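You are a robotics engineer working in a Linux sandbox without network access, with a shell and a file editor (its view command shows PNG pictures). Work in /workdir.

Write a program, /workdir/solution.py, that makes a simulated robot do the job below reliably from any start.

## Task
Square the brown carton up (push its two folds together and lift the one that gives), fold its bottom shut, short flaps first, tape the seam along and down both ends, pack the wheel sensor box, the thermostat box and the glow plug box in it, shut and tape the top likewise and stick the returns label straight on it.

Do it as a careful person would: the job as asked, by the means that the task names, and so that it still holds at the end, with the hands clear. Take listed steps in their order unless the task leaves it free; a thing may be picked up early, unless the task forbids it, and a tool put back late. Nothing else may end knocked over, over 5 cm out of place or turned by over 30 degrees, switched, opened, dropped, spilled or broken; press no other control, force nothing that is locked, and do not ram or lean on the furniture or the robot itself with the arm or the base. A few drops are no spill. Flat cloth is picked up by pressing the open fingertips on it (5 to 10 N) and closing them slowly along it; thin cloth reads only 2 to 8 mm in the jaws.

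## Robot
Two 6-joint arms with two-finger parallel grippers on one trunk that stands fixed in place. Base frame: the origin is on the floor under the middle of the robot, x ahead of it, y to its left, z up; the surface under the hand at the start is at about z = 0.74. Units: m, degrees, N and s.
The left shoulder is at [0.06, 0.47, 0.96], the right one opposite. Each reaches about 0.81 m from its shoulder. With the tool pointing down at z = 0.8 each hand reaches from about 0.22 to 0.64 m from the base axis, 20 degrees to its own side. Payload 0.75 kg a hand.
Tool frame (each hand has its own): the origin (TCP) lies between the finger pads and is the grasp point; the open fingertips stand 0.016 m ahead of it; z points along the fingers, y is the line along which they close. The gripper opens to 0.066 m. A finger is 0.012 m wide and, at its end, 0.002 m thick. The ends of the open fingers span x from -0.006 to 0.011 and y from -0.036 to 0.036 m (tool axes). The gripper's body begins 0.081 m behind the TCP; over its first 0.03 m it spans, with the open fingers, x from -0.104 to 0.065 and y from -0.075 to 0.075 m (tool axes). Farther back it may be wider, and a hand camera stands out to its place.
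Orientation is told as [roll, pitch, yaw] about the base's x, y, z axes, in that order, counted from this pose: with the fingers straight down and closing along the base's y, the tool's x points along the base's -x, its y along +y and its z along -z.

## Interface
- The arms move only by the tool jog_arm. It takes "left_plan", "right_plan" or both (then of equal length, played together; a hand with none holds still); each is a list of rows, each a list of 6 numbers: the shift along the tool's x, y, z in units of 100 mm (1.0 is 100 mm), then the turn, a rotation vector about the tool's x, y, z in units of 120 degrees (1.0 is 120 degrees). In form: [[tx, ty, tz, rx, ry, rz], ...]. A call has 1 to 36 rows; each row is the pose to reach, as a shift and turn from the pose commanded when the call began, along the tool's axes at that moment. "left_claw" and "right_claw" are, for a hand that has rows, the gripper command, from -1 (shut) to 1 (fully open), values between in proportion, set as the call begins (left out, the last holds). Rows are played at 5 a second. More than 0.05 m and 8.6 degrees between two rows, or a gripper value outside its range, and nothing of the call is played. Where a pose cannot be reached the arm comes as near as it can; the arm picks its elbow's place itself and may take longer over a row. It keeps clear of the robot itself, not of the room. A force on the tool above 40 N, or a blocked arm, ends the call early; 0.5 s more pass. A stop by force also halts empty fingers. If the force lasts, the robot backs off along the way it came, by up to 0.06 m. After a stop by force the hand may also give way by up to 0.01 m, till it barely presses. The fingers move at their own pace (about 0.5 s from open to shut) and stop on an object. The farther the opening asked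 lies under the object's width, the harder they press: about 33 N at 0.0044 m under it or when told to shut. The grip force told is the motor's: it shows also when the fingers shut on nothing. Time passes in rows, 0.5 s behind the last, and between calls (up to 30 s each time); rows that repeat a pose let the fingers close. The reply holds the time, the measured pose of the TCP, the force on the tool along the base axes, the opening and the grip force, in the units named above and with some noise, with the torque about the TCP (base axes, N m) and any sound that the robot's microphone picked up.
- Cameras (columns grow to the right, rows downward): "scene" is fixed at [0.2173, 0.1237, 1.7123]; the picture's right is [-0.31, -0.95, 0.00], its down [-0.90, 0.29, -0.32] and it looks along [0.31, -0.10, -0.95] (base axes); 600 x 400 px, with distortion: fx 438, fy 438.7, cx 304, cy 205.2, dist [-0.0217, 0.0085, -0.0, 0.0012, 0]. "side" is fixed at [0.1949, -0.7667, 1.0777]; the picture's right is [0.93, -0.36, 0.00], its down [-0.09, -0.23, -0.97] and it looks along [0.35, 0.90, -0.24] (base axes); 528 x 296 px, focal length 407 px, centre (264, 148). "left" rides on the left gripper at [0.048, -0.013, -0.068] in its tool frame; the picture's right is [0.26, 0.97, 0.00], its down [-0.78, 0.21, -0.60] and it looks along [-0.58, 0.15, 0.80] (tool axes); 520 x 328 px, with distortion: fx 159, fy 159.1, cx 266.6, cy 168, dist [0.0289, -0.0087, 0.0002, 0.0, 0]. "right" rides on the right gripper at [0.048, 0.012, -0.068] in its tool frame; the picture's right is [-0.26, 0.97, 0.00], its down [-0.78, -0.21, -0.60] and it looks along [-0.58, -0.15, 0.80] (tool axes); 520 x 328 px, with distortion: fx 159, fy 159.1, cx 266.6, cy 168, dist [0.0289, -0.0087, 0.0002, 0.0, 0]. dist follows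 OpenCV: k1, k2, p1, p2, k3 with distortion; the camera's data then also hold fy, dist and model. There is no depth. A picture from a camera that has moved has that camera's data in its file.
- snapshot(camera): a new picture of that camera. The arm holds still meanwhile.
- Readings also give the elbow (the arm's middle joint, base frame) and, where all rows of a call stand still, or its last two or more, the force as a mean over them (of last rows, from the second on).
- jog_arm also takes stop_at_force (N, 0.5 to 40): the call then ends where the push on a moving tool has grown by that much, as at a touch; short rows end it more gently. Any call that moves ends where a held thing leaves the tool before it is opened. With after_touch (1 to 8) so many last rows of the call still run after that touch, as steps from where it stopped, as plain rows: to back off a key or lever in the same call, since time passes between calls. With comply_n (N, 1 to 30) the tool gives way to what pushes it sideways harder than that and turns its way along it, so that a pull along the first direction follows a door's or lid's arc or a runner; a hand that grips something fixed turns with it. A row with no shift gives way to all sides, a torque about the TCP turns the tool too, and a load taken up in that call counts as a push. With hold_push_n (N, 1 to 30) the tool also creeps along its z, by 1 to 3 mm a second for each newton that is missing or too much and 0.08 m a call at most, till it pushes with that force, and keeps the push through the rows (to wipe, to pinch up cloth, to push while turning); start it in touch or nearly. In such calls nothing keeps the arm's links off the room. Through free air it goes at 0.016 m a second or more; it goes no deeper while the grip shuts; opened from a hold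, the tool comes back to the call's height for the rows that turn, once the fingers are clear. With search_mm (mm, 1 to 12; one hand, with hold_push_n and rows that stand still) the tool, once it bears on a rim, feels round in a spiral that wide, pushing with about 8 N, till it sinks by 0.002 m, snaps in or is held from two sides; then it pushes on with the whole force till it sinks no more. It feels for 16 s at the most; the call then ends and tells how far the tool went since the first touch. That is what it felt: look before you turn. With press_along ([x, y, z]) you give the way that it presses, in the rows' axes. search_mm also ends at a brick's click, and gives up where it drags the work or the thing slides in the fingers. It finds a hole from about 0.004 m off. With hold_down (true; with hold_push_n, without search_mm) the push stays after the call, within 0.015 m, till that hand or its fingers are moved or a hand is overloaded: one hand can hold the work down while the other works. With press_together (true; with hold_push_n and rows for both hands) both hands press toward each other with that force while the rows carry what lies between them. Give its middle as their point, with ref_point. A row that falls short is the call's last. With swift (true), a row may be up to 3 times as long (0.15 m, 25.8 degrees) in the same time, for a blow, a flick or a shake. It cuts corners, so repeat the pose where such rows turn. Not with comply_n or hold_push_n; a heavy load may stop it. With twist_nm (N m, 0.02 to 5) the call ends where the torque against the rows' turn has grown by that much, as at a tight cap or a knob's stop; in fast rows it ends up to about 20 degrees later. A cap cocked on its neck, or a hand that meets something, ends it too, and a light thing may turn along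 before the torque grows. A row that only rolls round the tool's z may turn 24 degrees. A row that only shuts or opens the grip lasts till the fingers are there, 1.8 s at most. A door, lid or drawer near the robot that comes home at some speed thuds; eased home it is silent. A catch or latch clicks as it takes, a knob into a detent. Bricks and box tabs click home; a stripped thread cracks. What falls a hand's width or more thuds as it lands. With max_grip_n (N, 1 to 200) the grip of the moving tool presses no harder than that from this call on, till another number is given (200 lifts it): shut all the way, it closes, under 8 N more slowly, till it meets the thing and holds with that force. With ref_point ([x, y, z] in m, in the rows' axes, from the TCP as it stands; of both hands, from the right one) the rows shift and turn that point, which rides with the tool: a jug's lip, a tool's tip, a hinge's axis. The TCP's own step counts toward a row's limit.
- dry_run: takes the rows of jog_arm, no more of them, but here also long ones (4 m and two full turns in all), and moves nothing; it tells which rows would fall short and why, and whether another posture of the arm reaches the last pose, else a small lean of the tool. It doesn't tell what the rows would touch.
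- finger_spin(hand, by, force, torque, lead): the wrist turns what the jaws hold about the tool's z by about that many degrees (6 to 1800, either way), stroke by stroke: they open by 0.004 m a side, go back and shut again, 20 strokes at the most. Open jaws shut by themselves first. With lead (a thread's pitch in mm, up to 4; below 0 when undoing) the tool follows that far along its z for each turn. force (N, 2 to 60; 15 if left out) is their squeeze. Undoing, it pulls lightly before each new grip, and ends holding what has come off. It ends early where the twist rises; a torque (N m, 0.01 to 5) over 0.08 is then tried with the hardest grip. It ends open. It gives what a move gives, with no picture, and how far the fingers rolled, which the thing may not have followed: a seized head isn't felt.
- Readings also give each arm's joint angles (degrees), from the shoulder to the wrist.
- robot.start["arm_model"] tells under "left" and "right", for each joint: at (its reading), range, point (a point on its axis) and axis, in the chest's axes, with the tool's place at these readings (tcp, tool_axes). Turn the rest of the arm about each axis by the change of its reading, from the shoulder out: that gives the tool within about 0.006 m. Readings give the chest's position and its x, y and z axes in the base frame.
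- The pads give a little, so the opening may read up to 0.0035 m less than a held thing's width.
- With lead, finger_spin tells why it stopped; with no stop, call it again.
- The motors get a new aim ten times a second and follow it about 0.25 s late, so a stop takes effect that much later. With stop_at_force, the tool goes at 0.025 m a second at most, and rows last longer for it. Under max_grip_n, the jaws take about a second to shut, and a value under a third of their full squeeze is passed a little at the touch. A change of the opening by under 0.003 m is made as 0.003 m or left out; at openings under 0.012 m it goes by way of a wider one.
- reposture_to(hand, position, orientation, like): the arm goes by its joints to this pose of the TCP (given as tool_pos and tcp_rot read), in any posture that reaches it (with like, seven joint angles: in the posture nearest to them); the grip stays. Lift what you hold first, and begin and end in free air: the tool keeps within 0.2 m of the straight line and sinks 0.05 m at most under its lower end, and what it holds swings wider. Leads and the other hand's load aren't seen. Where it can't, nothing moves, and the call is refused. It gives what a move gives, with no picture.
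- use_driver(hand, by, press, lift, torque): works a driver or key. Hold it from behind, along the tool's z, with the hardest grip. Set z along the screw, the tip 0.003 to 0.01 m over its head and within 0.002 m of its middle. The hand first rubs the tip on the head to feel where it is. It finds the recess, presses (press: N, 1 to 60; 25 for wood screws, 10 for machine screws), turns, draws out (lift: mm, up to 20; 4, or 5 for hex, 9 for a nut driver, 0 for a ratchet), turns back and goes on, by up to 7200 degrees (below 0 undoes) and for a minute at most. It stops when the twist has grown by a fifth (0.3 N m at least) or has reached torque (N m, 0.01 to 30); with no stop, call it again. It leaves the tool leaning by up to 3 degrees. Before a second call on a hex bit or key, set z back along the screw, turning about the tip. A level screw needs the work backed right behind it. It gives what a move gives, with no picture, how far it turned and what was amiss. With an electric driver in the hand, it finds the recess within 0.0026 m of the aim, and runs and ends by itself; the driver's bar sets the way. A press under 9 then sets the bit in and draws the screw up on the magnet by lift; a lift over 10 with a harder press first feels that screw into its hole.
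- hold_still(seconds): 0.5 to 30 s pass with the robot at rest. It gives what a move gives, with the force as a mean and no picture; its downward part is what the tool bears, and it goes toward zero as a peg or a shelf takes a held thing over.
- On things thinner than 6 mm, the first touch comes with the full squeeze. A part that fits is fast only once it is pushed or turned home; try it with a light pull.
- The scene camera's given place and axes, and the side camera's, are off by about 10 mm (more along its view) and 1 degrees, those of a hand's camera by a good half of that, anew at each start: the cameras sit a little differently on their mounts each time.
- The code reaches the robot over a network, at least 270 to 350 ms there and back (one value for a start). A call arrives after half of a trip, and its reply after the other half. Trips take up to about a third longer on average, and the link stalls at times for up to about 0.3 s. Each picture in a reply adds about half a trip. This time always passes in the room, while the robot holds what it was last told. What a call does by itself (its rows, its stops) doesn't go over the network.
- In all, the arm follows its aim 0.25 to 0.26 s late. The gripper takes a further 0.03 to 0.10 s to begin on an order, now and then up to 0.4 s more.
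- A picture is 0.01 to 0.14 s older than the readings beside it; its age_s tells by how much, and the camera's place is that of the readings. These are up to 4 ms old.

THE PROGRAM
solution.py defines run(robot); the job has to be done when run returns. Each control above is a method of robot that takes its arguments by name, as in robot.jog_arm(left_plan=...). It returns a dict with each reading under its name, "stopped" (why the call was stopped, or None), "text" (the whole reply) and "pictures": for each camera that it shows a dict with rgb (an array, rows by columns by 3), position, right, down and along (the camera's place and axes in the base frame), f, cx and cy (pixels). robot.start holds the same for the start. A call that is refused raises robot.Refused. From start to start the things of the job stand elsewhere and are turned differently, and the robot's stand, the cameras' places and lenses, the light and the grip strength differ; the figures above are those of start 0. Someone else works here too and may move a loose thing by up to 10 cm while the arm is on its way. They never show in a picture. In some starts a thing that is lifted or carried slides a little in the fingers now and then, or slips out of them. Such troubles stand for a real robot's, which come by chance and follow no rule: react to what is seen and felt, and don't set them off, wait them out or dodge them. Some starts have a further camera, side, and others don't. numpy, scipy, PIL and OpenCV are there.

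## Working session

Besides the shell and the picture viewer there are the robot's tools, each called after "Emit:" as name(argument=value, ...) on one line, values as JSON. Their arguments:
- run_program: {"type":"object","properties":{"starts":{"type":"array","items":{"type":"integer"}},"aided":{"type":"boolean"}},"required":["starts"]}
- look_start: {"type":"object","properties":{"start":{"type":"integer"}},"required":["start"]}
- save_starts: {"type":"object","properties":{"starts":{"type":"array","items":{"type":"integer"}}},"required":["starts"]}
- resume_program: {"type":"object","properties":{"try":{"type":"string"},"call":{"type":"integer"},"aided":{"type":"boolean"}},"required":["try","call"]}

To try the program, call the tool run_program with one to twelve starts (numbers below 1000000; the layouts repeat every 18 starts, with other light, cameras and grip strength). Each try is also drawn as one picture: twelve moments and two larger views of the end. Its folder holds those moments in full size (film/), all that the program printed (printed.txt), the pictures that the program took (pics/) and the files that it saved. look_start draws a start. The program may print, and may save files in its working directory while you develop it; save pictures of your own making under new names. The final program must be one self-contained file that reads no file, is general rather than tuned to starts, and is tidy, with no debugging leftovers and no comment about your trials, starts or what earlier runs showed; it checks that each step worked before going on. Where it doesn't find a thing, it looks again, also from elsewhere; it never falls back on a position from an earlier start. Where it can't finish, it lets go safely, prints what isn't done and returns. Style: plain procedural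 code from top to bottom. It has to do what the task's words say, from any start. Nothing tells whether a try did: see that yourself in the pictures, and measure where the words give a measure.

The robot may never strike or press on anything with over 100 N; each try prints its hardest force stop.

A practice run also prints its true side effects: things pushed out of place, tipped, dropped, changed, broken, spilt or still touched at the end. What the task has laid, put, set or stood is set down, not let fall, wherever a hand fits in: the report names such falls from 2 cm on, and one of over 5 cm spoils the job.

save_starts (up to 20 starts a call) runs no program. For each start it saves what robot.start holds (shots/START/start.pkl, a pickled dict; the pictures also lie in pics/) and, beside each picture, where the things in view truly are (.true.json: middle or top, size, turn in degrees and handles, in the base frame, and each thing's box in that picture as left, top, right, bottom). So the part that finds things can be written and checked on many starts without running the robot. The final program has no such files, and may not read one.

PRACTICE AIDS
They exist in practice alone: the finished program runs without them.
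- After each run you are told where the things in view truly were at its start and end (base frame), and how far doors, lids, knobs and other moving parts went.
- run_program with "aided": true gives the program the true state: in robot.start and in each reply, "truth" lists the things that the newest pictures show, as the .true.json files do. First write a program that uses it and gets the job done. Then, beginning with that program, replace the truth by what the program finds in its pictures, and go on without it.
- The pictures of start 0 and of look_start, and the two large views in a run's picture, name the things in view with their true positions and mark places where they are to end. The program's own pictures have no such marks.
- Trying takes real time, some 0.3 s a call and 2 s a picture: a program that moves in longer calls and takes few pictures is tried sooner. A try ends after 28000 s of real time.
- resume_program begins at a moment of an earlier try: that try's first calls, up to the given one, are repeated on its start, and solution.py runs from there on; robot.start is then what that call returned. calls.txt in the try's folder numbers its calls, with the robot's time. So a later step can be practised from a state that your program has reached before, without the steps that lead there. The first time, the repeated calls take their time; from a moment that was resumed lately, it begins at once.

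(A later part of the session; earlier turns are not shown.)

Emit:
run_program(starts=[258,261,263,268,270,273,276,277,278,281,284,1010], aided=true)

```text
start 258: the program ran to its end; ended at 1314 s after 482 calls; force stops 0; side effects: none; picture: runs/113_start258/film.png
truly, at the start (base frame, m): wheel sensor box middle [0.364, 0.289, 0.758], turned 73.0 degrees; brown carton inside top [0.387, 0.027, 0.828], turned -82.0 degrees; thermostat box middle [0.494, 0.258, 0.76], turned -63.0 degrees; glow plug box middle [0.68, 0.249, 0.754], turned 13.0 degrees; returns label middle [0.43, -0.346, 0.815], turned -77.0 degrees; brown carton back bottom flap middle [0.361, -0.148, 0.752], turned to 0.0 degrees (shut 90.0, open 0.0); brown carton right bottom flap middle [0.37, -0.183, 0.745], turned to -0.0 degrees (shut 90.0, open 0.0); brown carton back wall middle [0.454, -0.136, 0.752], turned to 178.0 degrees (shut 90.0, open 0.0); brown carton front bottom flap middle [0.339, 0.02, 0.742], turned to 0.0 degrees (shut 90.0, open 0.0); brown carton left bottom flap middle [0.338, 0.055, 0.749], turned to 0.0 degrees (shut 90.0, open 0.0); brown carton left wall middle [0.427, 0.067, 0.749], turned to 2.0 degrees (shut 90.0, open 0.0); brown carton back top flap middle [0.547, -0.123, 0.752], turned to 0.0 degrees (shut 90.0, open 0.0); label feeder middle [0.455, -0.34, 0.777], turned -77.0 degrees; brown carton front top flap middle [0.524, 0.045, 0.742], turned to 0.0 degrees (shut 90.0, open 0.0); brown carton left top flap middle [0.516, 0.08, 0.749], turned to 0.0 degrees (shut 90.0, open 0.0); carton leaflet middle [0.745, -0.025, 0.873], turned -96.0 degrees
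truly, at the end (base frame, m): brown carton middle [0.512, 0.01, 0.792], turned -53.0 degrees; wheel sensor box middle [0.398, -0.072, 0.765], turned -53.0 degrees; brown carton inside top [0.442, -0.042, 0.748], turned -53.0 degrees; thermostat box middle [0.483, -0.008, 0.765], turned -53.0 degrees; glow plug box middle [0.44, -0.044, 0.761], turned -53.0 degrees; returns label middle [0.41, -0.069, 0.845], turned -144.0 degrees; label feeder middle [0.455, -0.34, 0.777], turned -77.0 degrees; brown carton back wall middle [0.376, -0.099, 0.792], turned to 92.2 degrees (shut 90.0, open 0.0); red tape gun middle [0.622, -0.435, 0.769], turned -94.0 degrees
truly, parts that move: brown carton back bottom flap turns from 90 (shut) to 0 (open) degrees: 0 at the start, -0.7 to 90.3 on the way, 90 at the end; brown carton right bottom flap turns from 90 (shut) to 0 (open) degrees: -0 at the start, -0.8 to 146.9 on the way, 89.7 at the end; brown carton back wall turns from 90 (shut) to 0 (open) degrees: 178 at the start, 45.5 to 178 on the way, 92.2 at the end; brown carton front bottom flap turns from 90 (shut) to 0 (open) degrees: 0 at the start, -0.9 to 90.3 on the way, 90 at the end; brown carton left bottom flap turns from 90 (shut) to 0 (open) degrees: 0 at the start, -0.8 to 153 on the way, 89.7 at the end; brown carton left wall turns from 90 (shut) to 0 (open) degrees: 2 at the start, 2 to 134.5 on the way, 87.8 at the end; brown carton back top flap turns from 90 (shut) to 0 (open) degrees: 0 at the start, -2.8 to 90.3 on the way, 90.3 at the end; brown carton front top flap turns from 90 (shut) to 0 (open) degrees: 0 at the start, -1.1 to 90.3 on the way, 90.1 at the end
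[482] The carton is packed, taped and labelled.

start 261: the program ran to its end; ended at 1753 s after 568 calls; force stops 0; side effects: none; picture: runs/113_start261/film.png
truly, at the start (base frame, m): brown carton middle [0.48, 0.065, 0.742], turned -90.0 degrees; wheel sensor box middle [0.595, 0.383, 0.758], turned -8.0 degrees; brown carton inside top [0.435, 0.065, 0.828], turned -90.0 degrees; thermostat box middle [0.481, 0.369, 0.76], turned -150.0 degrees; glow plug box middle [0.596, 0.251, 0.754], turned -46.0 degrees; returns label middle [0.405, -0.33, 0.815], turned -90.0 degrees; brown carton back bottom flap middle [0.386, -0.105, 0.752], turned to 0.0 degrees (shut 90.0, open 0.0); brown carton back wall middle [0.48, -0.105, 0.752], turned to 178.0 degrees (shut 90.0, open 0.0); brown carton front bottom flap middle [0.386, 0.065, 0.742], turned to 0.0 degrees (shut 90.0, open 0.0); brown carton left bottom flap middle [0.39, 0.1, 0.749], turned to 0.0 degrees (shut 90.0, open 0.0); brown carton left wall middle [0.48, 0.1, 0.749], turned to 2.0 degrees (shut 90.0, open 0.0); brown carton back top flap middle [0.574, -0.105, 0.752], turned to 0.0 degrees (shut 90.0, open 0.0); brown carton right top flap middle [0.57, -0.14, 0.745], turned to -0.0 degrees (shut 90.0, open 0.0); label feeder middle [0.431, -0.33, 0.777], turned -90.0 degrees; brown carton front top flap middle [0.574, 0.065, 0.742], turned to 0.0 degrees (shut 90.0, open 0.0); brown carton left top flap middle [0.57, 0.1, 0.749], turned to 0.0 degrees (shut 90.0, open 0.0)
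truly, at the end (base frame, m): brown carton middle [0.387, 0.055, 0.792], turned -89.0 degrees; wheel sensor box middle [0.25, 0.033, 0.764], turned -78.0 degrees; brown carton inside top [0.3, 0.054, 0.748], turned -89.0 degrees; thermostat box middle [0.357, 0.056, 0.765], turned 91.0 degrees; glow plug box middle [0.303, 0.048, 0.761], turned -85.0 degrees; returns label middle [0.405, -0.33, 0.815], turned -90.0 degrees; brown carton left top flap middle [0.299, 0.172, 0.882], turned to 0.5 degrees (shut 90.0, open 0.0); label feeder middle [0.431, -0.33, 0.777], turned -90.0 degrees; brown carton left wall middle [0.299, 0.172, 0.792], turned to 87.8 degrees (shut 90.0, open 0.0); brown carton right top flap middle [0.302, -0.073, 0.882], turned to -1.5 degrees (shut 90.0, open 0.0); brown carton left bottom flap middle [0.301, 0.129, 0.745], turned to 89.7 degrees (shut 90.0, open 0.0); brown carton back top flap middle [0.212, 0.046, 0.886], turned to -1.4 degrees (shut 90.0, open 0.0)
truly, parts that move: brown carton back bottom flap turns from 90 (shut) to 0 (open) degrees: 0 at the start, 0 to 90.3 on the way, 90 at the end; brown carton back wall turns from 90 (shut) to 0 (open) degrees: 178 at the start, 45 to 178 on the way, 92.2 at the end; brown carton front bottom flap turns from 90 (shut) to 0 (open) degrees: 0 at the start, -0.5 to 90.3 on the way, 90 at the end; brown carton left bottom flap turns from 90 (shut) to 0 (open) degrees: 0 at the start, -1 to 151.1 on the way, 89.7 at the end; brown carton left wall turns from 90 (shut) to 0 (open) degrees: 2 at the start, 2 to 135 on the way, 87.8 at the end; brown carton back top flap turns from 90 (shut) to 0 (open) degrees: 0 at the start, -3.6 to 1.1 on the way, -1.4 at the end; brown carton right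 top flap turns from 90 (shut) to 0 (open) degrees: -0 at the start, -1.5 to 1.4 on the way, -1.5 at the end; brown carton front top flap turns from 90 (shut) to 0 (open) degrees: 0 at the start, -1 to 13.6 on the way, -1 at the end
[293] Trouble while packing the thermostat box: stopped in row 4 (left hand): the held thing left the tool; the commanded pose is now th
[397] Trouble while centring the boxes: a box lies in the way of the short flaps.
[438] Trouble while centring the boxes: a box lies in the way of the short flaps.
[483] Trouble while centring the boxes: a box lies in the way of the short flaps.
[527] Trouble while centring the boxes: a box lies in the way of the short flaps.
[566] Trouble while centring the boxes: a box lies in the way of the short flaps.
[568] Not done: centring the boxes, folding the top's short flaps, shutting and taping the top, sticking the label on, taking the hands clear

start 263: the program ran to its end; ended at 1329 s after 500 calls; force stops 0; side effects: none; picture: runs/113_start263/film.png
truly, at the start (base frame, m): brown carton middle [0.383, 0.058, 0.742], turned -67.0 degrees; wheel sensor box middle [0.275, 0.307, 0.758], turned -81.0 degrees; brown carton inside top [0.342, 0.041, 0.828], turned -67.0 degrees; thermostat box middle [0.401, 0.259, 0.76], turned -73.0 degrees; glow plug box middle [0.406, 0.43, 0.754], turned 145.0 degrees; returns label middle [0.309, -0.347, 0.815], turned -80.0 degrees; brown carton back bottom flap middle [0.362, -0.135, 0.752], turned to 0.0 degrees (shut 90.0, open 0.0); brown carton front bottom flap middle [0.296, 0.022, 0.742], turned to 0.0 degrees (shut 90.0, open 0.0); brown carton left bottom flap middle [0.286, 0.056, 0.749], turned to 0.0 degrees (shut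 90.0, open 0.0); brown carton right bottom flap middle [0.379, -0.166, 0.745], turned to -0.0 degrees (shut 90.0, open 0.0); brown carton back wall middle [0.449, -0.099, 0.752], turned to 178.0 degrees (shut 90.0, open 0.0); brown carton left wall middle [0.369, 0.09, 0.749], turned to 2.0 degrees (shut 90.0, open 0.0); brown carton left top flap middle [0.452, 0.125, 0.749], turned to 0.0 degrees (shut 90.0, open 0.0); brown carton front top flap middle [0.469, 0.094, 0.742], turned to 0.0 degrees (shut 90.0, open 0.0); brown carton back top flap middle [0.535, -0.062, 0.752], turned to 0.0 degrees (shut 90.0, open 0.0); label feeder middle [0.335, -0.343, 0.777], turned -80.0 degrees
truly, at the end (base frame, m): brown carton middle [0.511, 0.004, 0.792], turned -52.0 degrees; wheel sensor box middle [0.397, -0.087, 0.765], turned -52.0 degrees; brown carton inside top [0.442, -0.049, 0.748], turned -52.0 degrees; thermostat box middle [0.487, -0.013, 0.765], turned -52.0 degrees; glow plug box middle [0.443, -0.053, 0.761], turned 127.0 degrees; returns label middle [0.413, -0.081, 0.845], turned -143.0 degrees; label feeder middle [0.335, -0.343, 0.777], turned -80.0 degrees; red tape gun middle [0.498, -0.444, 0.769], turned -95.0 degrees; brown carton back wall middle [0.378, -0.108, 0.792], turned to 92.2 degrees (shut 90.0, open 0.0)
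truly, parts that move: brown carton back bottom flap turns from 90 (shut) to 0 (open) degrees: 0 at the start, -0.4 to 90.3 on the way, 90 at the end; brown carton front bottom flap turns from 90 (shut) to 0 (open) degrees: 0 at the start, -0.5 to 90.3 on the way, 90 at the end; brown carton left bottom flap turns from 90 (shut) to 0 (open) degrees: 0 at the start, -2.5 to 145 on the way, 89.7 at the end; brown carton right bottom flap turns from 90 (shut) to 0 (open) degrees: -0 at the start, -0.2 to 146.9 on the way, 89.7 at the end; brown carton back wall turns from 90 (shut) to 0 (open) degrees: 178 at the start, 47.5 to 178 on the way, 92.2 at the end; brown carton left wall turns from 90 (shut) to 0 (open) degrees: 2 at the start, 2 to 132.5 on the way, 87.8 at the end; brown carton left top flap turns from 90 (shut) to 0 (open) degrees: 0 at the start, -0.4 to 152 on the way, 92.3 at the end; brown carton front top flap turns from 90 (shut) to 0 (open) degrees: 0 at the start, -0.8 to 90.2 on the way, 90.1 at the end
[500] The carton is packed, taped and labelled.

start 268: the program ran to its end; ended at 1654 s after 605 calls; force stops 0; side effects: none; picture: runs/113_start268/film.png
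truly, at the start (base frame, m): wheel sensor box middle [0.377, 0.229, 0.758], turned 0.0 degrees; brown carton inside top [0.435, 0.065, 0.828], turned -90.0 degrees; thermostat box middle [0.437, 0.324, 0.76], turned -152.0 degrees; glow plug box middle [0.59, 0.281, 0.754], turned -174.0 degrees; returns label middle [0.405, -0.33, 0.815], turned -90.0 degrees; brown carton left bottom flap middle [0.39, 0.1, 0.749], turned to 0.0 degrees (shut 90.0, open 0.0); brown carton back bottom flap middle [0.386, -0.105, 0.752], turned to 0.0 degrees (shut 90.0, open 0.0); brown carton front bottom flap middle [0.386, 0.065, 0.742], turned to 0.0 degrees (shut 90.0, open 0.0); brown carton left wall middle [0.48, 0.1, 0.749], turned to 2.0 degrees (shut 90.0, open 0.0); brown carton back wall middle [0.48, -0.105, 0.752], turned to 178.0 degrees (shut 90.0, open 0.0); brown carton left top flap middle [0.57, 0.1, 0.749], turned to 0.0 degrees (shut 90.0, open 0.0); brown carton front top flap middle [0.574, 0.065, 0.742], turned to 0.0 degrees (shut 90.0, open 0.0); brown carton back top flap middle [0.574, -0.105, 0.752], turned to 0.0 degrees (shut 90.0, open 0.0); label feeder middle [0.431, -0.33, 0.777], turned -90.0 degrees; brown carton right top flap middle [0.57, -0.14, 0.745], turned to -0.0 degrees (shut 90.0, open 0.0)
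truly, at the end (base frame, m): brown carton middle [0.509, 0.005, 0.792], turned -52.0 degrees; returns label middle [0.409, -0.08, 0.845], turned -143.0 degrees; label feeder middle [0.431, -0.33, 0.777], turned -90.0 degrees; brown carton back wall middle [0.376, -0.107, 0.792], turned to 92.2 degrees (shut 90.0, open 0.0)
truly, parts that move: brown carton left bottom flap turns from 90 (shut) to 0 (open) degrees: 0 at the start, -0.3 to 153.4 on the way, 89.7 at the end; brown carton back bottom flap turns from 90 (shut) to 0 (open) degrees: 0 at the start, -0.7 to 90.3 on the way, 90 at the end; brown carton front bottom flap turns from 90 (shut) to 0 (open) degrees: 0 at the start, -2.4 to 90.3 on the way, 90 at the end; brown carton left wall turns from 90 (shut) to 0 (open) degrees: 2 at the start, 2 to 135 on the way, 87.8 at the end; brown carton back wall turns from 90 (shut) to 0 (open) degrees: 178 at the start, 45 to 178 on the way, 92.2 at the end; brown carton left top flap turns from 90 (shut) to 0 (open) degrees: 0 at the start, -0.2 to 152.5 on the way, 92.8 at the end; brown carton front top flap turns from 90 (shut) to 0 (open) degrees: 0 at the start, -3.3 to 90.3 on the way, 90.2 at the end; brown carton back top flap turns from 90 (shut) to 0 (open) degrees: 0 at the start, -3.1 to 90.3 on the way, 90.2 at the end
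[217] Trouble while shutting and taping the bottom: the tape does not lie all along the seam and down both ends.
[540] Trouble while shutting and taping the top: stopped in row 7 (right hand): the held thing left the tool; the commanded pose is now 
[605] The carton is packed, taped and labelled.

start 270: the program ran to its end; ended at 929 s after 377 calls; force stops 0; side effects: none; picture: runs/113_start270/film.png
truly, at the start (base frame, m): brown carton middle [0.48, 0.065, 0.742], turned -90.0 degrees; wheel sensor box middle [0.374, 0.247, 0.758], turned -177.0 degrees; brown carton inside top [0.435, 0.065, 0.828], turned -90.0 degrees; thermostat box middle [0.511, 0.342, 0.76], turned -53.0 degrees; glow plug box middle [0.623, 0.282, 0.754], turned 59.0 degrees; returns label middle [0.405, -0.33, 0.815], turned -90.0 degrees; brown carton back bottom flap middle [0.386, -0.105, 0.752], turned to 0.0 degrees (shut 90.0, open 0.0); brown carton right bottom flap middle [0.39, -0.14, 0.745], turned to -0.0 degrees (shut 90.0, open 0.0); brown carton back wall middle [0.48, -0.105, 0.752], turned to 178.0 degrees (shut 90.0, open 0.0); brown carton left bottom flap middle [0.39, 0.1, 0.749], turned to 0.0 degrees (shut 90.0, open 0.0); brown carton front bottom flap middle [0.386, 0.065, 0.742], turned to 0.0 degrees (shut 90.0, open 0.0); brown carton left wall middle [0.48, 0.1, 0.749], turned to 2.0 degrees (shut 90.0, open 0.0); label feeder middle [0.431, -0.33, 0.777], turned -90.0 degrees; brown carton back top flap middle [0.574, -0.105, 0.752], turned to 0.0 degrees (shut 90.0, open 0.0); brown carton left top flap middle [0.57, 0.1, 0.749], turned to 0.0 degrees (shut 90.0, open 0.0); brown carton front top flap middle [0.574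, 0.065, 0.742], turned to 0.0 degrees (shut 90.0, open 0.0)
truly, at the end (base frame, m): brown carton middle [0.504, 0.0, 0.792], turned -53.0 degrees; wheel sensor box middle [0.392, -0.093, 0.765], turned 127.0 degrees; brown carton inside top [0.435, -0.052, 0.748], turned -53.0 degrees; thermostat box middle [0.48, -0.021, 0.767], turned -57.0 degrees; glow plug box middle [0.636, 0.336, 0.754], turned 57.0 degrees; returns label middle [0.405, -0.33, 0.815], turned -90.0 degrees; label feeder middle [0.431, -0.33, 0.777], turned -90.0 degrees; brown carton back top flap middle [0.369, -0.11, 0.886], turned to -1.2 degrees (shut 90.0, open 0.0); brown carton right top flap middle [0.51, -0.151, 0.882], turned to 1.0 degrees (shut 90.0, open 0.0); brown carton back wall middle [0.37, -0.11, 0.792], turned to 92.2 degrees (shut 90.0, open 0.0); red tape gun middle [0.623, -0.403, 0.769], turned -97.0 degrees
truly, parts that move: brown carton back bottom flap turns from 90 (shut) to 0 (open) degrees: 0 at the start, -0.4 to 90.3 on the way, 90.1 at the end; brown carton right bottom flap turns from 90 (shut) to 0 (open) degrees: -0 at the start, -0.4 to 147 on the way, 89.9 at the end; brown carton back wall turns from 90 (shut) to 0 (open) degrees: 178 at the start, 45.1 to 178 on the way, 92.2 at the end; brown carton left bottom flap turns from 90 (shut) to 0 (open) degrees: 0 at the start, 0 to 153.8 on the way, 89.9 at the end; brown carton front bottom flap turns from 90 (shut) to 0 (open) degrees: 0 at the start, 0 to 90.3 on the way, 90.1 at the end; brown carton left wall turns from 90 (shut) to 0 (open) degrees: 2 at the start, 2 to 134.9 on the way, 87.8 at the end; brown carton back top flap turns from 90 (shut) to 0 (open) degrees: 0 at the start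, -3.1 to 2 on the way, -1.2 at the end; brown carton left top flap turns from 90 (shut) to 0 (open) degrees: 0 at the start, 0 to 2.2 on the way, 0.6 at the end
[296] Trouble while packing the thermostat box: stopped in row 4 (left hand): the held thing left the tool; the commanded pose is now th
[351] Trouble while packing the glow plug box: a pose is out of the left hand's reach.
[356] Trouble while packing the glow plug box: the left hand has no room or reach for its work.
[361] Trouble while packing the glow plug box: the left hand has no room or reach for its work.
[366] Trouble while packing the glow plug box: the left hand has no room or reach for its work.
[371] Trouble while packing the glow plug box: the left hand has no room or reach for its work.
[377] Not done: packing the glow plug box, centring the boxes, folding the top's short flaps, shutting and taping the top, sticking the label on,

start 273: the program ran to its end; ended at 1309 s after 495 calls; force stops 0; side effects: none; picture: runs/113_start273/film.png
truly, at the start (base frame, m): brown carton middle [0.342, 0.123, 0.742], turned -70.0 degrees; wheel sensor box middle [0.54, 0.288, 0.758], turned -61.0 degrees; brown carton inside top [0.3, 0.108, 0.828], turned -70.0 degrees; thermostat box middle [0.281, 0.35, 0.76], turned -110.0 degrees; glow plug box middle [0.496, 0.391, 0.754], turned 172.0 degrees; returns label middle [0.279, -0.364, 0.815], turned -80.0 degrees; brown carton back bottom flap middle [0.311, -0.068, 0.752], turned to 0.0 degrees (shut 90.0, open 0.0); brown carton back wall middle [0.399, -0.037, 0.752], turned to 178.0 degrees (shut 90.0, open 0.0); brown carton right bottom flap middle [0.326, -0.1, 0.745], turned to -0.0 degrees (shut 90.0, open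 0.0); brown carton front bottom flap middle [0.254, 0.092, 0.742], turned to 0.0 degrees (shut 90.0, open 0.0); brown carton left bottom flap middle [0.246, 0.126, 0.749], turned to 0.0 degrees (shut 90.0, open 0.0); brown carton right wall middle [0.411, -0.07, 0.745], turned to 2.0 degrees (shut 90.0, open 0.0); brown carton left wall middle [0.33, 0.156, 0.749], turned to 2.0 degrees (shut 90.0, open 0.0); brown carton back top flap middle [0.488, -0.006, 0.752], turned to 0.0 degrees (shut 90.0, open 0.0); brown carton left top flap middle [0.415, 0.186, 0.749], turned to 0.0 degrees (shut 90.0, open 0.0); brown carton right top flap middle [0.496, -0.04, 0.745], turned to -0.0 degrees (shut 90.0, open 0.0)
truly, at the end (base frame, m): brown carton middle [0.507, -0.002, 0.792], turned -54.0 degrees; wheel sensor box middle [0.393, -0.086, 0.765], turned -52.0 degrees; brown carton inside top [0.437, -0.054, 0.748], turned -54.0 degrees; glow plug box middle [0.436, -0.055, 0.761], turned 127.0 degrees; returns label middle [0.405, -0.084, 0.845], turned -144.0 degrees; label feeder middle [0.304, -0.359, 0.777], turned -80.0 degrees; red tape gun middle [0.581, -0.449, 0.769], turned -98.0 degrees; brown carton back wall middle [0.371, -0.11, 0.792], turned to 92.2 degrees (shut 90.0, open 0.0)
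truly, parts that move: brown carton back bottom flap turns from 90 (shut) to 0 (open) degrees: 0 at the start, 0 to 90.3 on the way, 90 at the end; brown carton back wall turns from 90 (shut) to 0 (open) degrees: 178 at the start, 45.8 to 178 on the way, 92.2 at the end; brown carton right bottom flap turns from 90 (shut) to 0 (open) degrees: -0 at the start, -0.3 to 146.5 on the way, 89.7 at the end; brown carton front bottom flap turns from 90 (shut) to 0 (open) degrees: 0 at the start, 0 to 90.3 on the way, 90 at the end; brown carton left bottom flap turns from 90 (shut) to 0 (open) degrees: 0 at the start, -0.8 to 149.1 on the way, 89.7 at the end; brown carton right wall turns from 90 (shut) to 0 (open) degrees: 2 at the start, 2 to 134.2 on the way, 87.8 at the end; brown carton left wall turns from 90 (shut) to 0 (open) degrees: 2 at the start, 2 to 134.2 on the way, 87.8 at the end; brown carton back top flap turns from 90 (shut) to 0 (open) degrees: 0 at the start, -3.2 to 90.3 on the way, 90.2 at the end
[89] Trouble while squaring the carton: the carton did not stay square.
[495] The carton is packed, taped and labelled.

start 276: the program ran to its end; ended at 1395 s after 510 calls; force stops 0; side effects: none; picture: runs/113_start276/film.png
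truly, at the start (base frame, m): brown carton middle [0.431, 0.033, 0.742], turned -82.0 degrees; wheel sensor box middle [0.364, 0.289, 0.758], turned 73.0 degrees; brown carton inside top [0.387, 0.027, 0.828], turned -82.0 degrees; thermostat box middle [0.494, 0.259, 0.76], turned -63.0 degrees; glow plug box middle [0.68, 0.249, 0.754], turned 13.0 degrees; returns label middle [0.43, -0.346, 0.815], turned -77.0 degrees; brown carton back bottom flap middle [0.361, -0.148, 0.752], turned to 0.0 degrees (shut 90.0, open 0.0); brown carton front bottom flap middle [0.339, 0.02, 0.742], turned to 0.0 degrees (shut 90.0, open 0.0); brown carton left bottom flap middle [0.338, 0.055, 0.749], turned to 0.0 degrees (shut 90.0, open 0.0); brown carton back wall middle [0.454, -0.136, 0.752], turned to 178.0 degrees (shut 90.0, open 0.0); brown carton left wall middle [0.427, 0.068, 0.749], turned to 2.0 degrees (shut 90.0, open 0.0); brown carton left top flap middle [0.516, 0.08, 0.749], turned to 0.0 degrees (shut 90.0, open 0.0); brown carton back top flap middle [0.547, -0.123, 0.752], turned to 0.0 degrees (shut 90.0, open 0.0); brown carton front top flap middle [0.524, 0.045, 0.742], turned to 0.0 degrees (shut 90.0, open 0.0); label feeder middle [0.456, -0.34, 0.777], turned -77.0 degrees
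truly, at the end (base frame, m): brown carton middle [0.498, 0.008, 0.792], turned -50.0 degrees; wheel sensor box middle [0.391, -0.083, 0.765], turned -52.0 degrees; brown carton inside top [0.432, -0.048, 0.748], turned -50.0 degrees; thermostat box middle [0.472, -0.012, 0.765], turned -50.0 degrees; glow plug box middle [0.432, -0.05, 0.761], turned -51.0 degrees; returns label middle [0.4, -0.077, 0.845], turned -141.0 degrees; label feeder middle [0.456, -0.34, 0.777], turned -77.0 degrees; brown carton back wall middle [0.369, -0.108, 0.792], turned to 92.1 degrees (shut 90.0, open 0.0); red tape gun middle [0.62, -0.438, 0.769], turned -94.0 degrees; brown carton back top flap middle [0.402, -0.08, 0.843], turned to 90.2 degrees (shut 90.0, open 0.0)
truly, parts that move: brown carton back bottom flap turns from 90 (shut) to 0 (open) degrees: 0 at the start, -1.1 to 90.3 on the way, 90 at the end; brown carton front bottom flap turns from 90 (shut) to 0 (open) degrees: 0 at the start, -0.8 to 90.3 on the way, 90 at the end; brown carton left bottom flap turns from 90 (shut) to 0 (open) degrees: 0 at the start, -0.8 to 153.4 on the way, 89.7 at the end; brown carton back wall turns from 90 (shut) to 0 (open) degrees: 178 at the start, 45 to 178 on the way, 92.1 at the end; brown carton left wall turns from 90 (shut) to 0 (open) degrees: 2 at the start, 2 to 135 on the way, 87.9 at the end; brown carton left top flap turns from 90 (shut) to 0 (open) degrees: 0 at the start, -0.8 to 151 on the way, 91.9 at the end; brown carton back top flap turns from 90 (shut) to 0 (open) degrees: 0 at the start, -2.9 to 90.3 on the way, 90.2 at the end; brown carton front top flap turns from 90 (shut) to 0 (open) degrees: 0 at the start, -1.2 to 90.3 on the way, 90.2 at the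 end
[510] The carton is packed, taped and labelled.

start 277: the program ran to its end; ended at 1350 s after 492 calls; force stops 0; side effects: none; picture: runs/113_start277/film.png
truly, at the start (base frame, m): brown carton middle [0.455, 0.062, 0.742], turned -83.0 degrees; wheel sensor box middle [0.353, 0.289, 0.758], turned 137.0 degrees; brown carton inside top [0.41, 0.056, 0.828], turned -83.0 degrees; thermostat box middle [0.455, 0.259, 0.76], turned -87.0 degrees; glow plug box middle [0.413, 0.416, 0.754], turned 74.0 degrees; returns label middle [0.31, -0.367, 0.815], turned -94.0 degrees; brown carton back bottom flap middle [0.382, -0.119, 0.752], turned to 0.0 degrees (shut 90.0, open 0.0); brown carton front bottom flap middle [0.362, 0.05, 0.742], turned to 0.0 degrees (shut 90.0, open 0.0); brown carton right bottom flap middle [0.391, -0.153, 0.745], turned to -0.0 degrees (shut 90.0, open 0.0); brown carton left bottom flap middle [0.361, 0.085, 0.749], turned to 0.0 degrees (shut 90.0, open 0.0); brown carton back wall middle [0.476, -0.107, 0.752], turned to 178.0 degrees (shut 90.0, open 0.0); brown carton left wall middle [0.45, 0.096, 0.749], turned to 2.0 degrees (shut 90.0, open 0.0); brown carton left top flap middle [0.54, 0.107, 0.749], turned to 0.0 degrees (shut 90.0, open 0.0); brown carton back top flap middle [0.569, -0.096, 0.752], turned to 0.0 degrees (shut 90.0, open 0.0); brown carton front top flap middle [0.548, 0.073, 0.742], turned to 0.0 degrees (shut 90.0, open 0.0); label feeder middle [0.336, -0.368, 0.777], turned -94.0 degrees
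truly, at the end (base frame, m): brown carton middle [0.493, -0.008, 0.792], turned -51.0 degrees; wheel sensor box middle [0.383, -0.098, 0.765], turned 132.0 degrees; brown carton inside top [0.426, -0.062, 0.748], turned -51.0 degrees; thermostat box middle [0.471, -0.032, 0.765], turned -51.0 degrees; glow plug box middle [0.428, -0.067, 0.761], turned -50.0 degrees; returns label middle [0.397, -0.094, 0.845], turned -142.0 degrees; label feeder middle [0.336, -0.368, 0.777], turned -94.0 degrees; red tape gun middle [0.525, -0.442, 0.769], turned -104.0 degrees; brown carton back wall middle [0.362, -0.122, 0.792], turned to 92.2 degrees (shut 90.0, open 0.0); brown carton back top flap middle [0.396, -0.095, 0.843], turned to 90.2 degrees (shut 90.0, open 0.0); brown carton right top flap middle [0.476, -0.127, 0.839], turned to 89.9 degrees (shut 90.0, open 0.0)
truly, parts that move: brown carton back bottom flap turns from 90 (shut) to 0 (open) degrees: 0 at the start, 0 to 90.3 on the way, 90 at the end; brown carton front bottom flap turns from 90 (shut) to 0 (open) degrees: 0 at the start, -0.3 to 90.3 on the way, 90 at the end; brown carton right bottom flap turns from 90 (shut) to 0 (open) degrees: -0 at the start, -0 to 146.9 on the way, 89.7 at the end; brown carton left bottom flap turns from 90 (shut) to 0 (open) degrees: 0 at the start, -0.5 to 145.4 on the way, 89.7 at the end; brown carton back wall turns from 90 (shut) to 0 (open) degrees: 178 at the start, 45.6 to 178 on the way, 92.2 at the end; brown carton left wall turns from 90 (shut) to 0 (open) degrees: 2 at the start, 2 to 134.4 on the way, 87.8 at the end; brown carton left top flap turns from 90 (shut) to 0 (open) degrees: 0 at the start, -0.4 to 152.6 on the way, 92.9 at the end; brown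 carton back top flap turns from 90 (shut) to 0 (open) degrees: 0 at the start, -3.5 to 90.3 on the way, 90.2 at the end
[492] The carton is packed, taped and labelled.

start 278: the program ran to its end; ended at 1233 s after 465 calls; force stops 0; side effects: none; picture: runs/113_start278/film.png
truly, at the start (base frame, m): wheel sensor box middle [0.354, 0.37, 0.758], turned -91.0 degrees; brown carton inside top [0.429, 0.17, 0.828], turned -88.0 degrees; thermostat box middle [0.605, 0.369, 0.76], turned 118.0 degrees; glow plug box middle [0.477, 0.395, 0.754], turned 152.0 degrees; returns label middle [0.416, -0.338, 0.815], turned -116.0 degrees; brown carton back bottom flap middle [0.384, -0.001, 0.752], turned to 0.0 degrees (shut 90.0, open 0.0); brown carton right bottom flap middle [0.389, -0.036, 0.745], turned to -0.0 degrees (shut 90.0, open 0.0); brown carton back wall middle [0.478, 0.002, 0.752], turned to 178.0 degrees (shut 90.0, open 0.0); brown carton right wall middle [0.479, -0.033, 0.745], turned to 2.0 degrees (shut 90.0, open 0.0); brown carton front bottom flap middle [0.379, 0.169, 0.742], turned to 0.0 degrees (shut 90.0, open 0.0); brown carton left bottom flap middle [0.382, 0.204, 0.749], turned to 0.0 degrees (shut 90.0, open 0.0); brown carton left wall middle [0.472, 0.207, 0.749], turned to 2.0 degrees (shut 90.0, open 0.0); brown carton back top flap middle [0.572, 0.005, 0.752], turned to 0.0 degrees (shut 90.0, open 0.0); brown carton right top flap middle [0.569, -0.031, 0.745], turned to -0.0 degrees (shut 90.0, open 0.0); brown carton left top flap middle [0.562, 0.209, 0.749], turned to 0.0 degrees (shut 90.0, open 0.0); brown carton front top flap middle [0.567, 0.174, 0.742], turned to 0.0 degrees (shut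 90.0, open 0.0)
truly, at the end (base frame, m): brown carton middle [0.498, -0.005, 0.792], turned -51.0 degrees; wheel sensor box middle [0.392, -0.101, 0.765], turned -51.0 degrees; brown carton inside top [0.43, -0.059, 0.748], turned -51.0 degrees; thermostat box middle [0.474, -0.027, 0.765], turned 130.0 degrees; glow plug box middle [0.43, -0.063, 0.761], turned 129.0 degrees; returns label middle [0.4, -0.09, 0.845], turned -141.0 degrees; label feeder middle [0.439, -0.35, 0.777], turned -116.0 degrees; brown carton back wall middle [0.367, -0.119, 0.792], turned to 92.2 degrees (shut 90.0, open 0.0); brown carton back top flap middle [0.4, -0.092, 0.843], turned to 90.2 degrees (shut 90.0, open 0.0); brown carton right top flap middle [0.481, -0.124, 0.839], turned to 90.0 degrees (shut 90.0, open 0.0)
truly, parts that move: brown carton back bottom flap turns from 90 (shut) to 0 (open) degrees: 0 at the start, -0.4 to 90.3 on the way, 90 at the end; brown carton right bottom flap turns from 90 (shut) to 0 (open) degrees: -0 at the start, -0 to 146.9 on the way, 89.7 at the end; brown carton back wall turns from 90 (shut) to 0 (open) degrees: 178 at the start, 45 to 178 on the way, 92.2 at the end; brown carton right wall turns from 90 (shut) to 0 (open) degrees: 2 at the start, 2 to 135 on the way, 87.8 at the end; brown carton front bottom flap turns from 90 (shut) to 0 (open) degrees: 0 at the start, 0 to 90.3 on the way, 90 at the end; brown carton left bottom flap turns from 90 (shut) to 0 (open) degrees: 0 at the start, -0.2 to 153.4 on the way, 89.7 at the end; brown carton left wall turns from 90 (shut) to 0 (open) degrees: 2 at the start, 2 to 135 on the way, 87.8 at the end; brown carton back top flap turns from 90 (shut) to 0 (open) degrees: 0 at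 the start, -3.3 to 90.3 on the way, 90.2 at the end
[465] The carton is packed, taped and labelled.

start 281: the program ran to its end; ended at 1346 s after 491 calls; force stops 0; side effects: none; picture: runs/113_start281/film.png
truly, at the start (base frame, m): brown carton middle [0.383, 0.058, 0.742], turned -67.0 degrees; wheel sensor box middle [0.275, 0.307, 0.758], turned -81.0 degrees; brown carton inside top [0.342, 0.041, 0.828], turned -67.0 degrees; thermostat box middle [0.401, 0.259, 0.76], turned -73.0 degrees; glow plug box middle [0.406, 0.43, 0.754], turned 145.0 degrees; returns label middle [0.309, -0.347, 0.815], turned -80.0 degrees; brown carton front bottom flap middle [0.296, 0.022, 0.742], turned to 0.0 degrees (shut 90.0, open 0.0); brown carton back bottom flap middle [0.362, -0.135, 0.752], turned to 0.0 degrees (shut 90.0, open 0.0); brown carton left bottom flap middle [0.286, 0.056, 0.749], turned to 0.0 degrees (shut 90.0, open 0.0); brown carton right bottom flap middle [0.379, -0.166, 0.745], turned to -0.0 degrees (shut 90.0, open 0.0); brown carton left top flap middle [0.452, 0.125, 0.749], turned to 0.0 degrees (shut 90.0, open 0.0); brown carton back wall middle [0.449, -0.099, 0.752], turned to 178.0 degrees (shut 90.0, open 0.0); brown carton left wall middle [0.369, 0.09, 0.749], turned to 2.0 degrees (shut 90.0, open 0.0); brown carton right wall middle [0.462, -0.131, 0.745], turned to 2.0 degrees (shut 90.0, open 0.0); brown carton front top flap middle [0.469, 0.094, 0.742], turned to 0.0 degrees (shut 90.0, open 0.0); brown carton back top flap middle [0.535, -0.062, 0.752], turned to 0.0 degrees (shut 90.0, open 0.0)
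truly, at the end (base frame, m): brown carton middle [0.504, 0.004, 0.792], turned -52.0 degrees; wheel sensor box middle [0.393, -0.085, 0.765], turned -53.0 degrees; brown carton inside top [0.435, -0.05, 0.748], turned -52.0 degrees; thermostat box middle [0.48, -0.02, 0.765], turned -53.0 degrees; glow plug box middle [0.436, -0.054, 0.761], turned 128.0 degrees; returns label middle [0.402, -0.08, 0.845], turned -142.0 degrees; label feeder middle [0.335, -0.343, 0.777], turned -80.0 degrees; red tape gun middle [0.489, -0.443, 0.769], turned -96.0 degrees; brown carton back wall middle [0.371, -0.109, 0.792], turned to 92.2 degrees (shut 90.0, open 0.0); brown carton back top flap middle [0.405, -0.082, 0.843], turned to 90.2 degrees (shut 90.0, open 0.0)
truly, parts that move: brown carton front bottom flap turns from 90 (shut) to 0 (open) degrees: 0 at the start, -1 to 90.3 on the way, 90 at the end; brown carton back bottom flap turns from 90 (shut) to 0 (open) degrees: 0 at the start, -0.4 to 90.3 on the way, 90 at the end; brown carton left bottom flap turns from 90 (shut) to 0 (open) degrees: 0 at the start, -0.4 to 148.5 on the way, 89.7 at the end; brown carton right bottom flap turns from 90 (shut) to 0 (open) degrees: -0 at the start, -0.3 to 146.9 on the way, 89.7 at the end; brown carton left top flap turns from 90 (shut) to 0 (open) degrees: 0 at the start, -0.3 to 153.1 on the way, 93.2 at the end; brown carton back wall turns from 90 (shut) to 0 (open) degrees: 178 at the start, 46 to 178 on the way, 92.2 at the end; brown carton left wall turns from 90 (shut) to 0 (open) degrees: 2 at the start, 2 to 134 on the way, 87.8 at the end; brown carton right wall turns from 90 (shut) to 0 (open) degrees: 2 at the start, 2 to 134 on the way, 87.8 at the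 end
[491] The carton is packed, taped and labelled.

start 284: the program ran to its end; ended at 1282 s after 482 calls; force stops 0; side effects: none; picture: runs/113_start284/film.png
truly, at the start (base frame, m): brown carton middle [0.471, 0.049, 0.742], turned -95.0 degrees; wheel sensor box middle [0.401, 0.359, 0.758], turned -11.0 degrees; brown carton inside top [0.427, 0.053, 0.828], turned -95.0 degrees; thermostat box middle [0.42, 0.247, 0.76], turned 171.0 degrees; glow plug box middle [0.532, 0.361, 0.754], turned -124.0 degrees; returns label middle [0.415, -0.321, 0.815], turned -92.0 degrees; brown carton back bottom flap middle [0.362, -0.112, 0.752], turned to 0.0 degrees (shut 90.0, open 0.0); brown carton right bottom flap middle [0.362, -0.147, 0.745], turned to -0.0 degrees (shut 90.0, open 0.0); brown carton back wall middle [0.455, -0.12, 0.752], turned to 178.0 degrees (shut 90.0, open 0.0); brown carton front bottom flap middle [0.378, 0.058, 0.742], turned to 0.0 degrees (shut 90.0, open 0.0); brown carton left bottom flap middle [0.385, 0.092, 0.749], turned to 0.0 degrees (shut 90.0, open 0.0); brown carton left wall middle [0.475, 0.084, 0.749], turned to 2.0 degrees (shut 90.0, open 0.0); brown carton back top flap middle [0.549, -0.129, 0.752], turned to 0.0 degrees (shut 90.0, open 0.0); label feeder middle [0.441, -0.322, 0.777], turned -92.0 degrees; brown carton front top flap middle [0.565, 0.04, 0.742], turned to 0.0 degrees (shut 90.0, open 0.0); brown carton left top flap middle [0.564, 0.075, 0.749], turned to 0.0 degrees (shut 90.0, open 0.0)
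truly, at the end (base frame, m): brown carton middle [0.511, 0.002, 0.792], turned -54.0 degrees; wheel sensor box middle [0.397, -0.082, 0.765], turned -55.0 degrees; brown carton inside top [0.441, -0.049, 0.748], turned -54.0 degrees; thermostat box middle [0.487, -0.022, 0.765], turned 126.0 degrees; glow plug box middle [0.442, -0.053, 0.761], turned 126.0 degrees; returns label middle [0.409, -0.077, 0.845], turned -144.0 degrees; label feeder middle [0.441, -0.322, 0.777], turned -92.0 degrees; brown carton back wall middle [0.374, -0.105, 0.792], turned to 92.2 degrees (shut 90.0, open 0.0)
truly, parts that move: brown carton back bottom flap turns from 90 (shut) to 0 (open) degrees: 0 at the start, 0 to 90.3 on the way, 90 at the end; brown carton right bottom flap turns from 90 (shut) to 0 (open) degrees: -0 at the start, -0.3 to 147.1 on the way, 89.7 at the end; brown carton back wall turns from 90 (shut) to 0 (open) degrees: 178 at the start, 45.5 to 178 on the way, 92.2 at the end; brown carton front bottom flap turns from 90 (shut) to 0 (open) degrees: 0 at the start, -0.5 to 90.3 on the way, 90 at the end; brown carton left bottom flap turns from 90 (shut) to 0 (open) degrees: 0 at the start, -0.4 to 152.9 on the way, 89.7 at the end; brown carton left wall turns from 90 (shut) to 0 (open) degrees: 2 at the start, 2 to 134.5 on the way, 87.8 at the end; brown carton back top flap turns from 90 (shut) to 0 (open) degrees: 0 at the start, -2.4 to 90.3 on the way, 90.2 at the end; brown carton front top flap turns from 90 (shut) to 0 (open) degrees: 0 at the start, -1.8 to 90.3 on the way, 90.2 at the end
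[482] The carton is packed, taped and labelled.

start 1010: the program ran to its end; ended at 1001 s after 402 calls; force stops 0; side effects: returns glow is still touched; picture: runs/113_start1010/film.png
truly, at the start (base frame, m): wheel sensor box middle [0.355, 0.306, 0.758], turned 128.0 degrees; brown carton inside top [0.435, 0.065, 0.828], turned -90.0 degrees; thermostat box middle [0.467, 0.246, 0.76], turned 22.0 degrees; glow plug box middle [0.65, 0.334, 0.754], turned 60.0 degrees; returns label middle [0.405, -0.33, 0.815], turned -90.0 degrees; brown carton back bottom flap middle [0.386, -0.105, 0.752], turned to 0.0 degrees (shut 90.0, open 0.0); brown carton front bottom flap middle [0.386, 0.065, 0.742], turned to 0.0 degrees (shut 90.0, open 0.0); brown carton left bottom flap middle [0.39, 0.1, 0.749], turned to 0.0 degrees (shut 90.0, open 0.0); brown carton back wall middle [0.48, -0.105, 0.752], turned to 178.0 degrees (shut 90.0, open 0.0); brown carton left wall middle [0.48, 0.1, 0.749], turned to 2.0 degrees (shut 90.0, open 0.0); label feeder middle [0.431, -0.33, 0.777], turned -90.0 degrees; brown carton left top flap middle [0.57, 0.1, 0.749], turned to 0.0 degrees (shut 90.0, open 0.0); brown carton back top flap middle [0.574, -0.105, 0.752], turned to 0.0 degrees (shut 90.0, open 0.0); brown carton right top flap middle [0.57, -0.14, 0.745], turned to -0.0 degrees (shut 90.0, open 0.0)
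truly, at the end (base frame, m): brown carton middle [0.506, 0.011, 0.792], turned -54.0 degrees; wheel sensor box middle [0.39, -0.076, 0.765], turned 125.0 degrees; brown carton inside top [0.436, -0.04, 0.748], turned -54.0 degrees; thermostat box middle [0.487, -0.012, 0.766], turned -55.0 degrees; glow plug box middle [0.237, 0.471, 0.988], turned -1.0 degrees; returns label middle [0.405, -0.33, 0.815], turned -90.0 degrees; label feeder middle [0.431, -0.33, 0.777], turned -90.0 degrees; brown carton back top flap middle [0.369, -0.094, 0.886], turned to 1.2 degrees (shut 90.0, open 0.0); brown carton right top flap middle [0.509, -0.14, 0.882], turned to 0.3 degrees (shut 90.0, open 0.0); brown carton back wall middle [0.369, -0.095, 0.792], turned to 91.8 degrees (shut 90.0, open 0.0); brown carton left top flap middle [0.366, 0.056, 0.882], turned to 1.1 degrees (shut 90.0, open 0.0)
truly, parts that move: brown carton back bottom flap turns from 90 (shut) to 0 (open) degrees: 0 at the start, -1.7 to 90.2 on the way, 90.1 at the end; brown carton front bottom flap turns from 90 (shut) to 0 (open) degrees: 0 at the start, -2 to 90.3 on the way, 90.1 at the end; brown carton left bottom flap turns from 90 (shut) to 0 (open) degrees: 0 at the start, -2.2 to 141.5 on the way, 89.8 at the end; brown carton back wall turns from 90 (shut) to 0 (open) degrees: 178 at the start, 45 to 178 on the way, 91.8 at the end; brown carton left wall turns from 90 (shut) to 0 (open) degrees: 2 at the start, 2 to 135 on the way, 88.2 at the end; brown carton left top flap turns from 90 (shut) to 0 (open) degrees: 0 at the start, -2.4 to 1.2 on the way, 1.1 at the end; brown carton back top flap turns from 90 (shut) to 0 (open) degrees: 0 at the start, -2.5 to 2.2 on the way, 1.2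 at the end; brown carton right top flap turns from 90 (shut) to 0 (open) degrees: -0 at the start, -1.1 to 0.8 on the way, 0.3 at the end
[372] Trouble while packing the glow plug box: the glow plug box does not get down to the carton's floor.
[381] Trouble while packing the glow plug box: a pose is out of the left hand's reach.
[386] Trouble while packing the glow plug box: the left hand has no room or reach for its work.
[391] Trouble while packing the glow plug box: the left hand has no room or reach for its work.
[396] Trouble while packing the glow plug box: the left hand has no room or reach for its work.
[401] Trouble while putting the glow plug box back: the left hand has no room or reach for its work.
[402] Not done: packing the glow plug box, centring the boxes, folding the top's short flaps, shutting and taping the top, sticking the label on,
```

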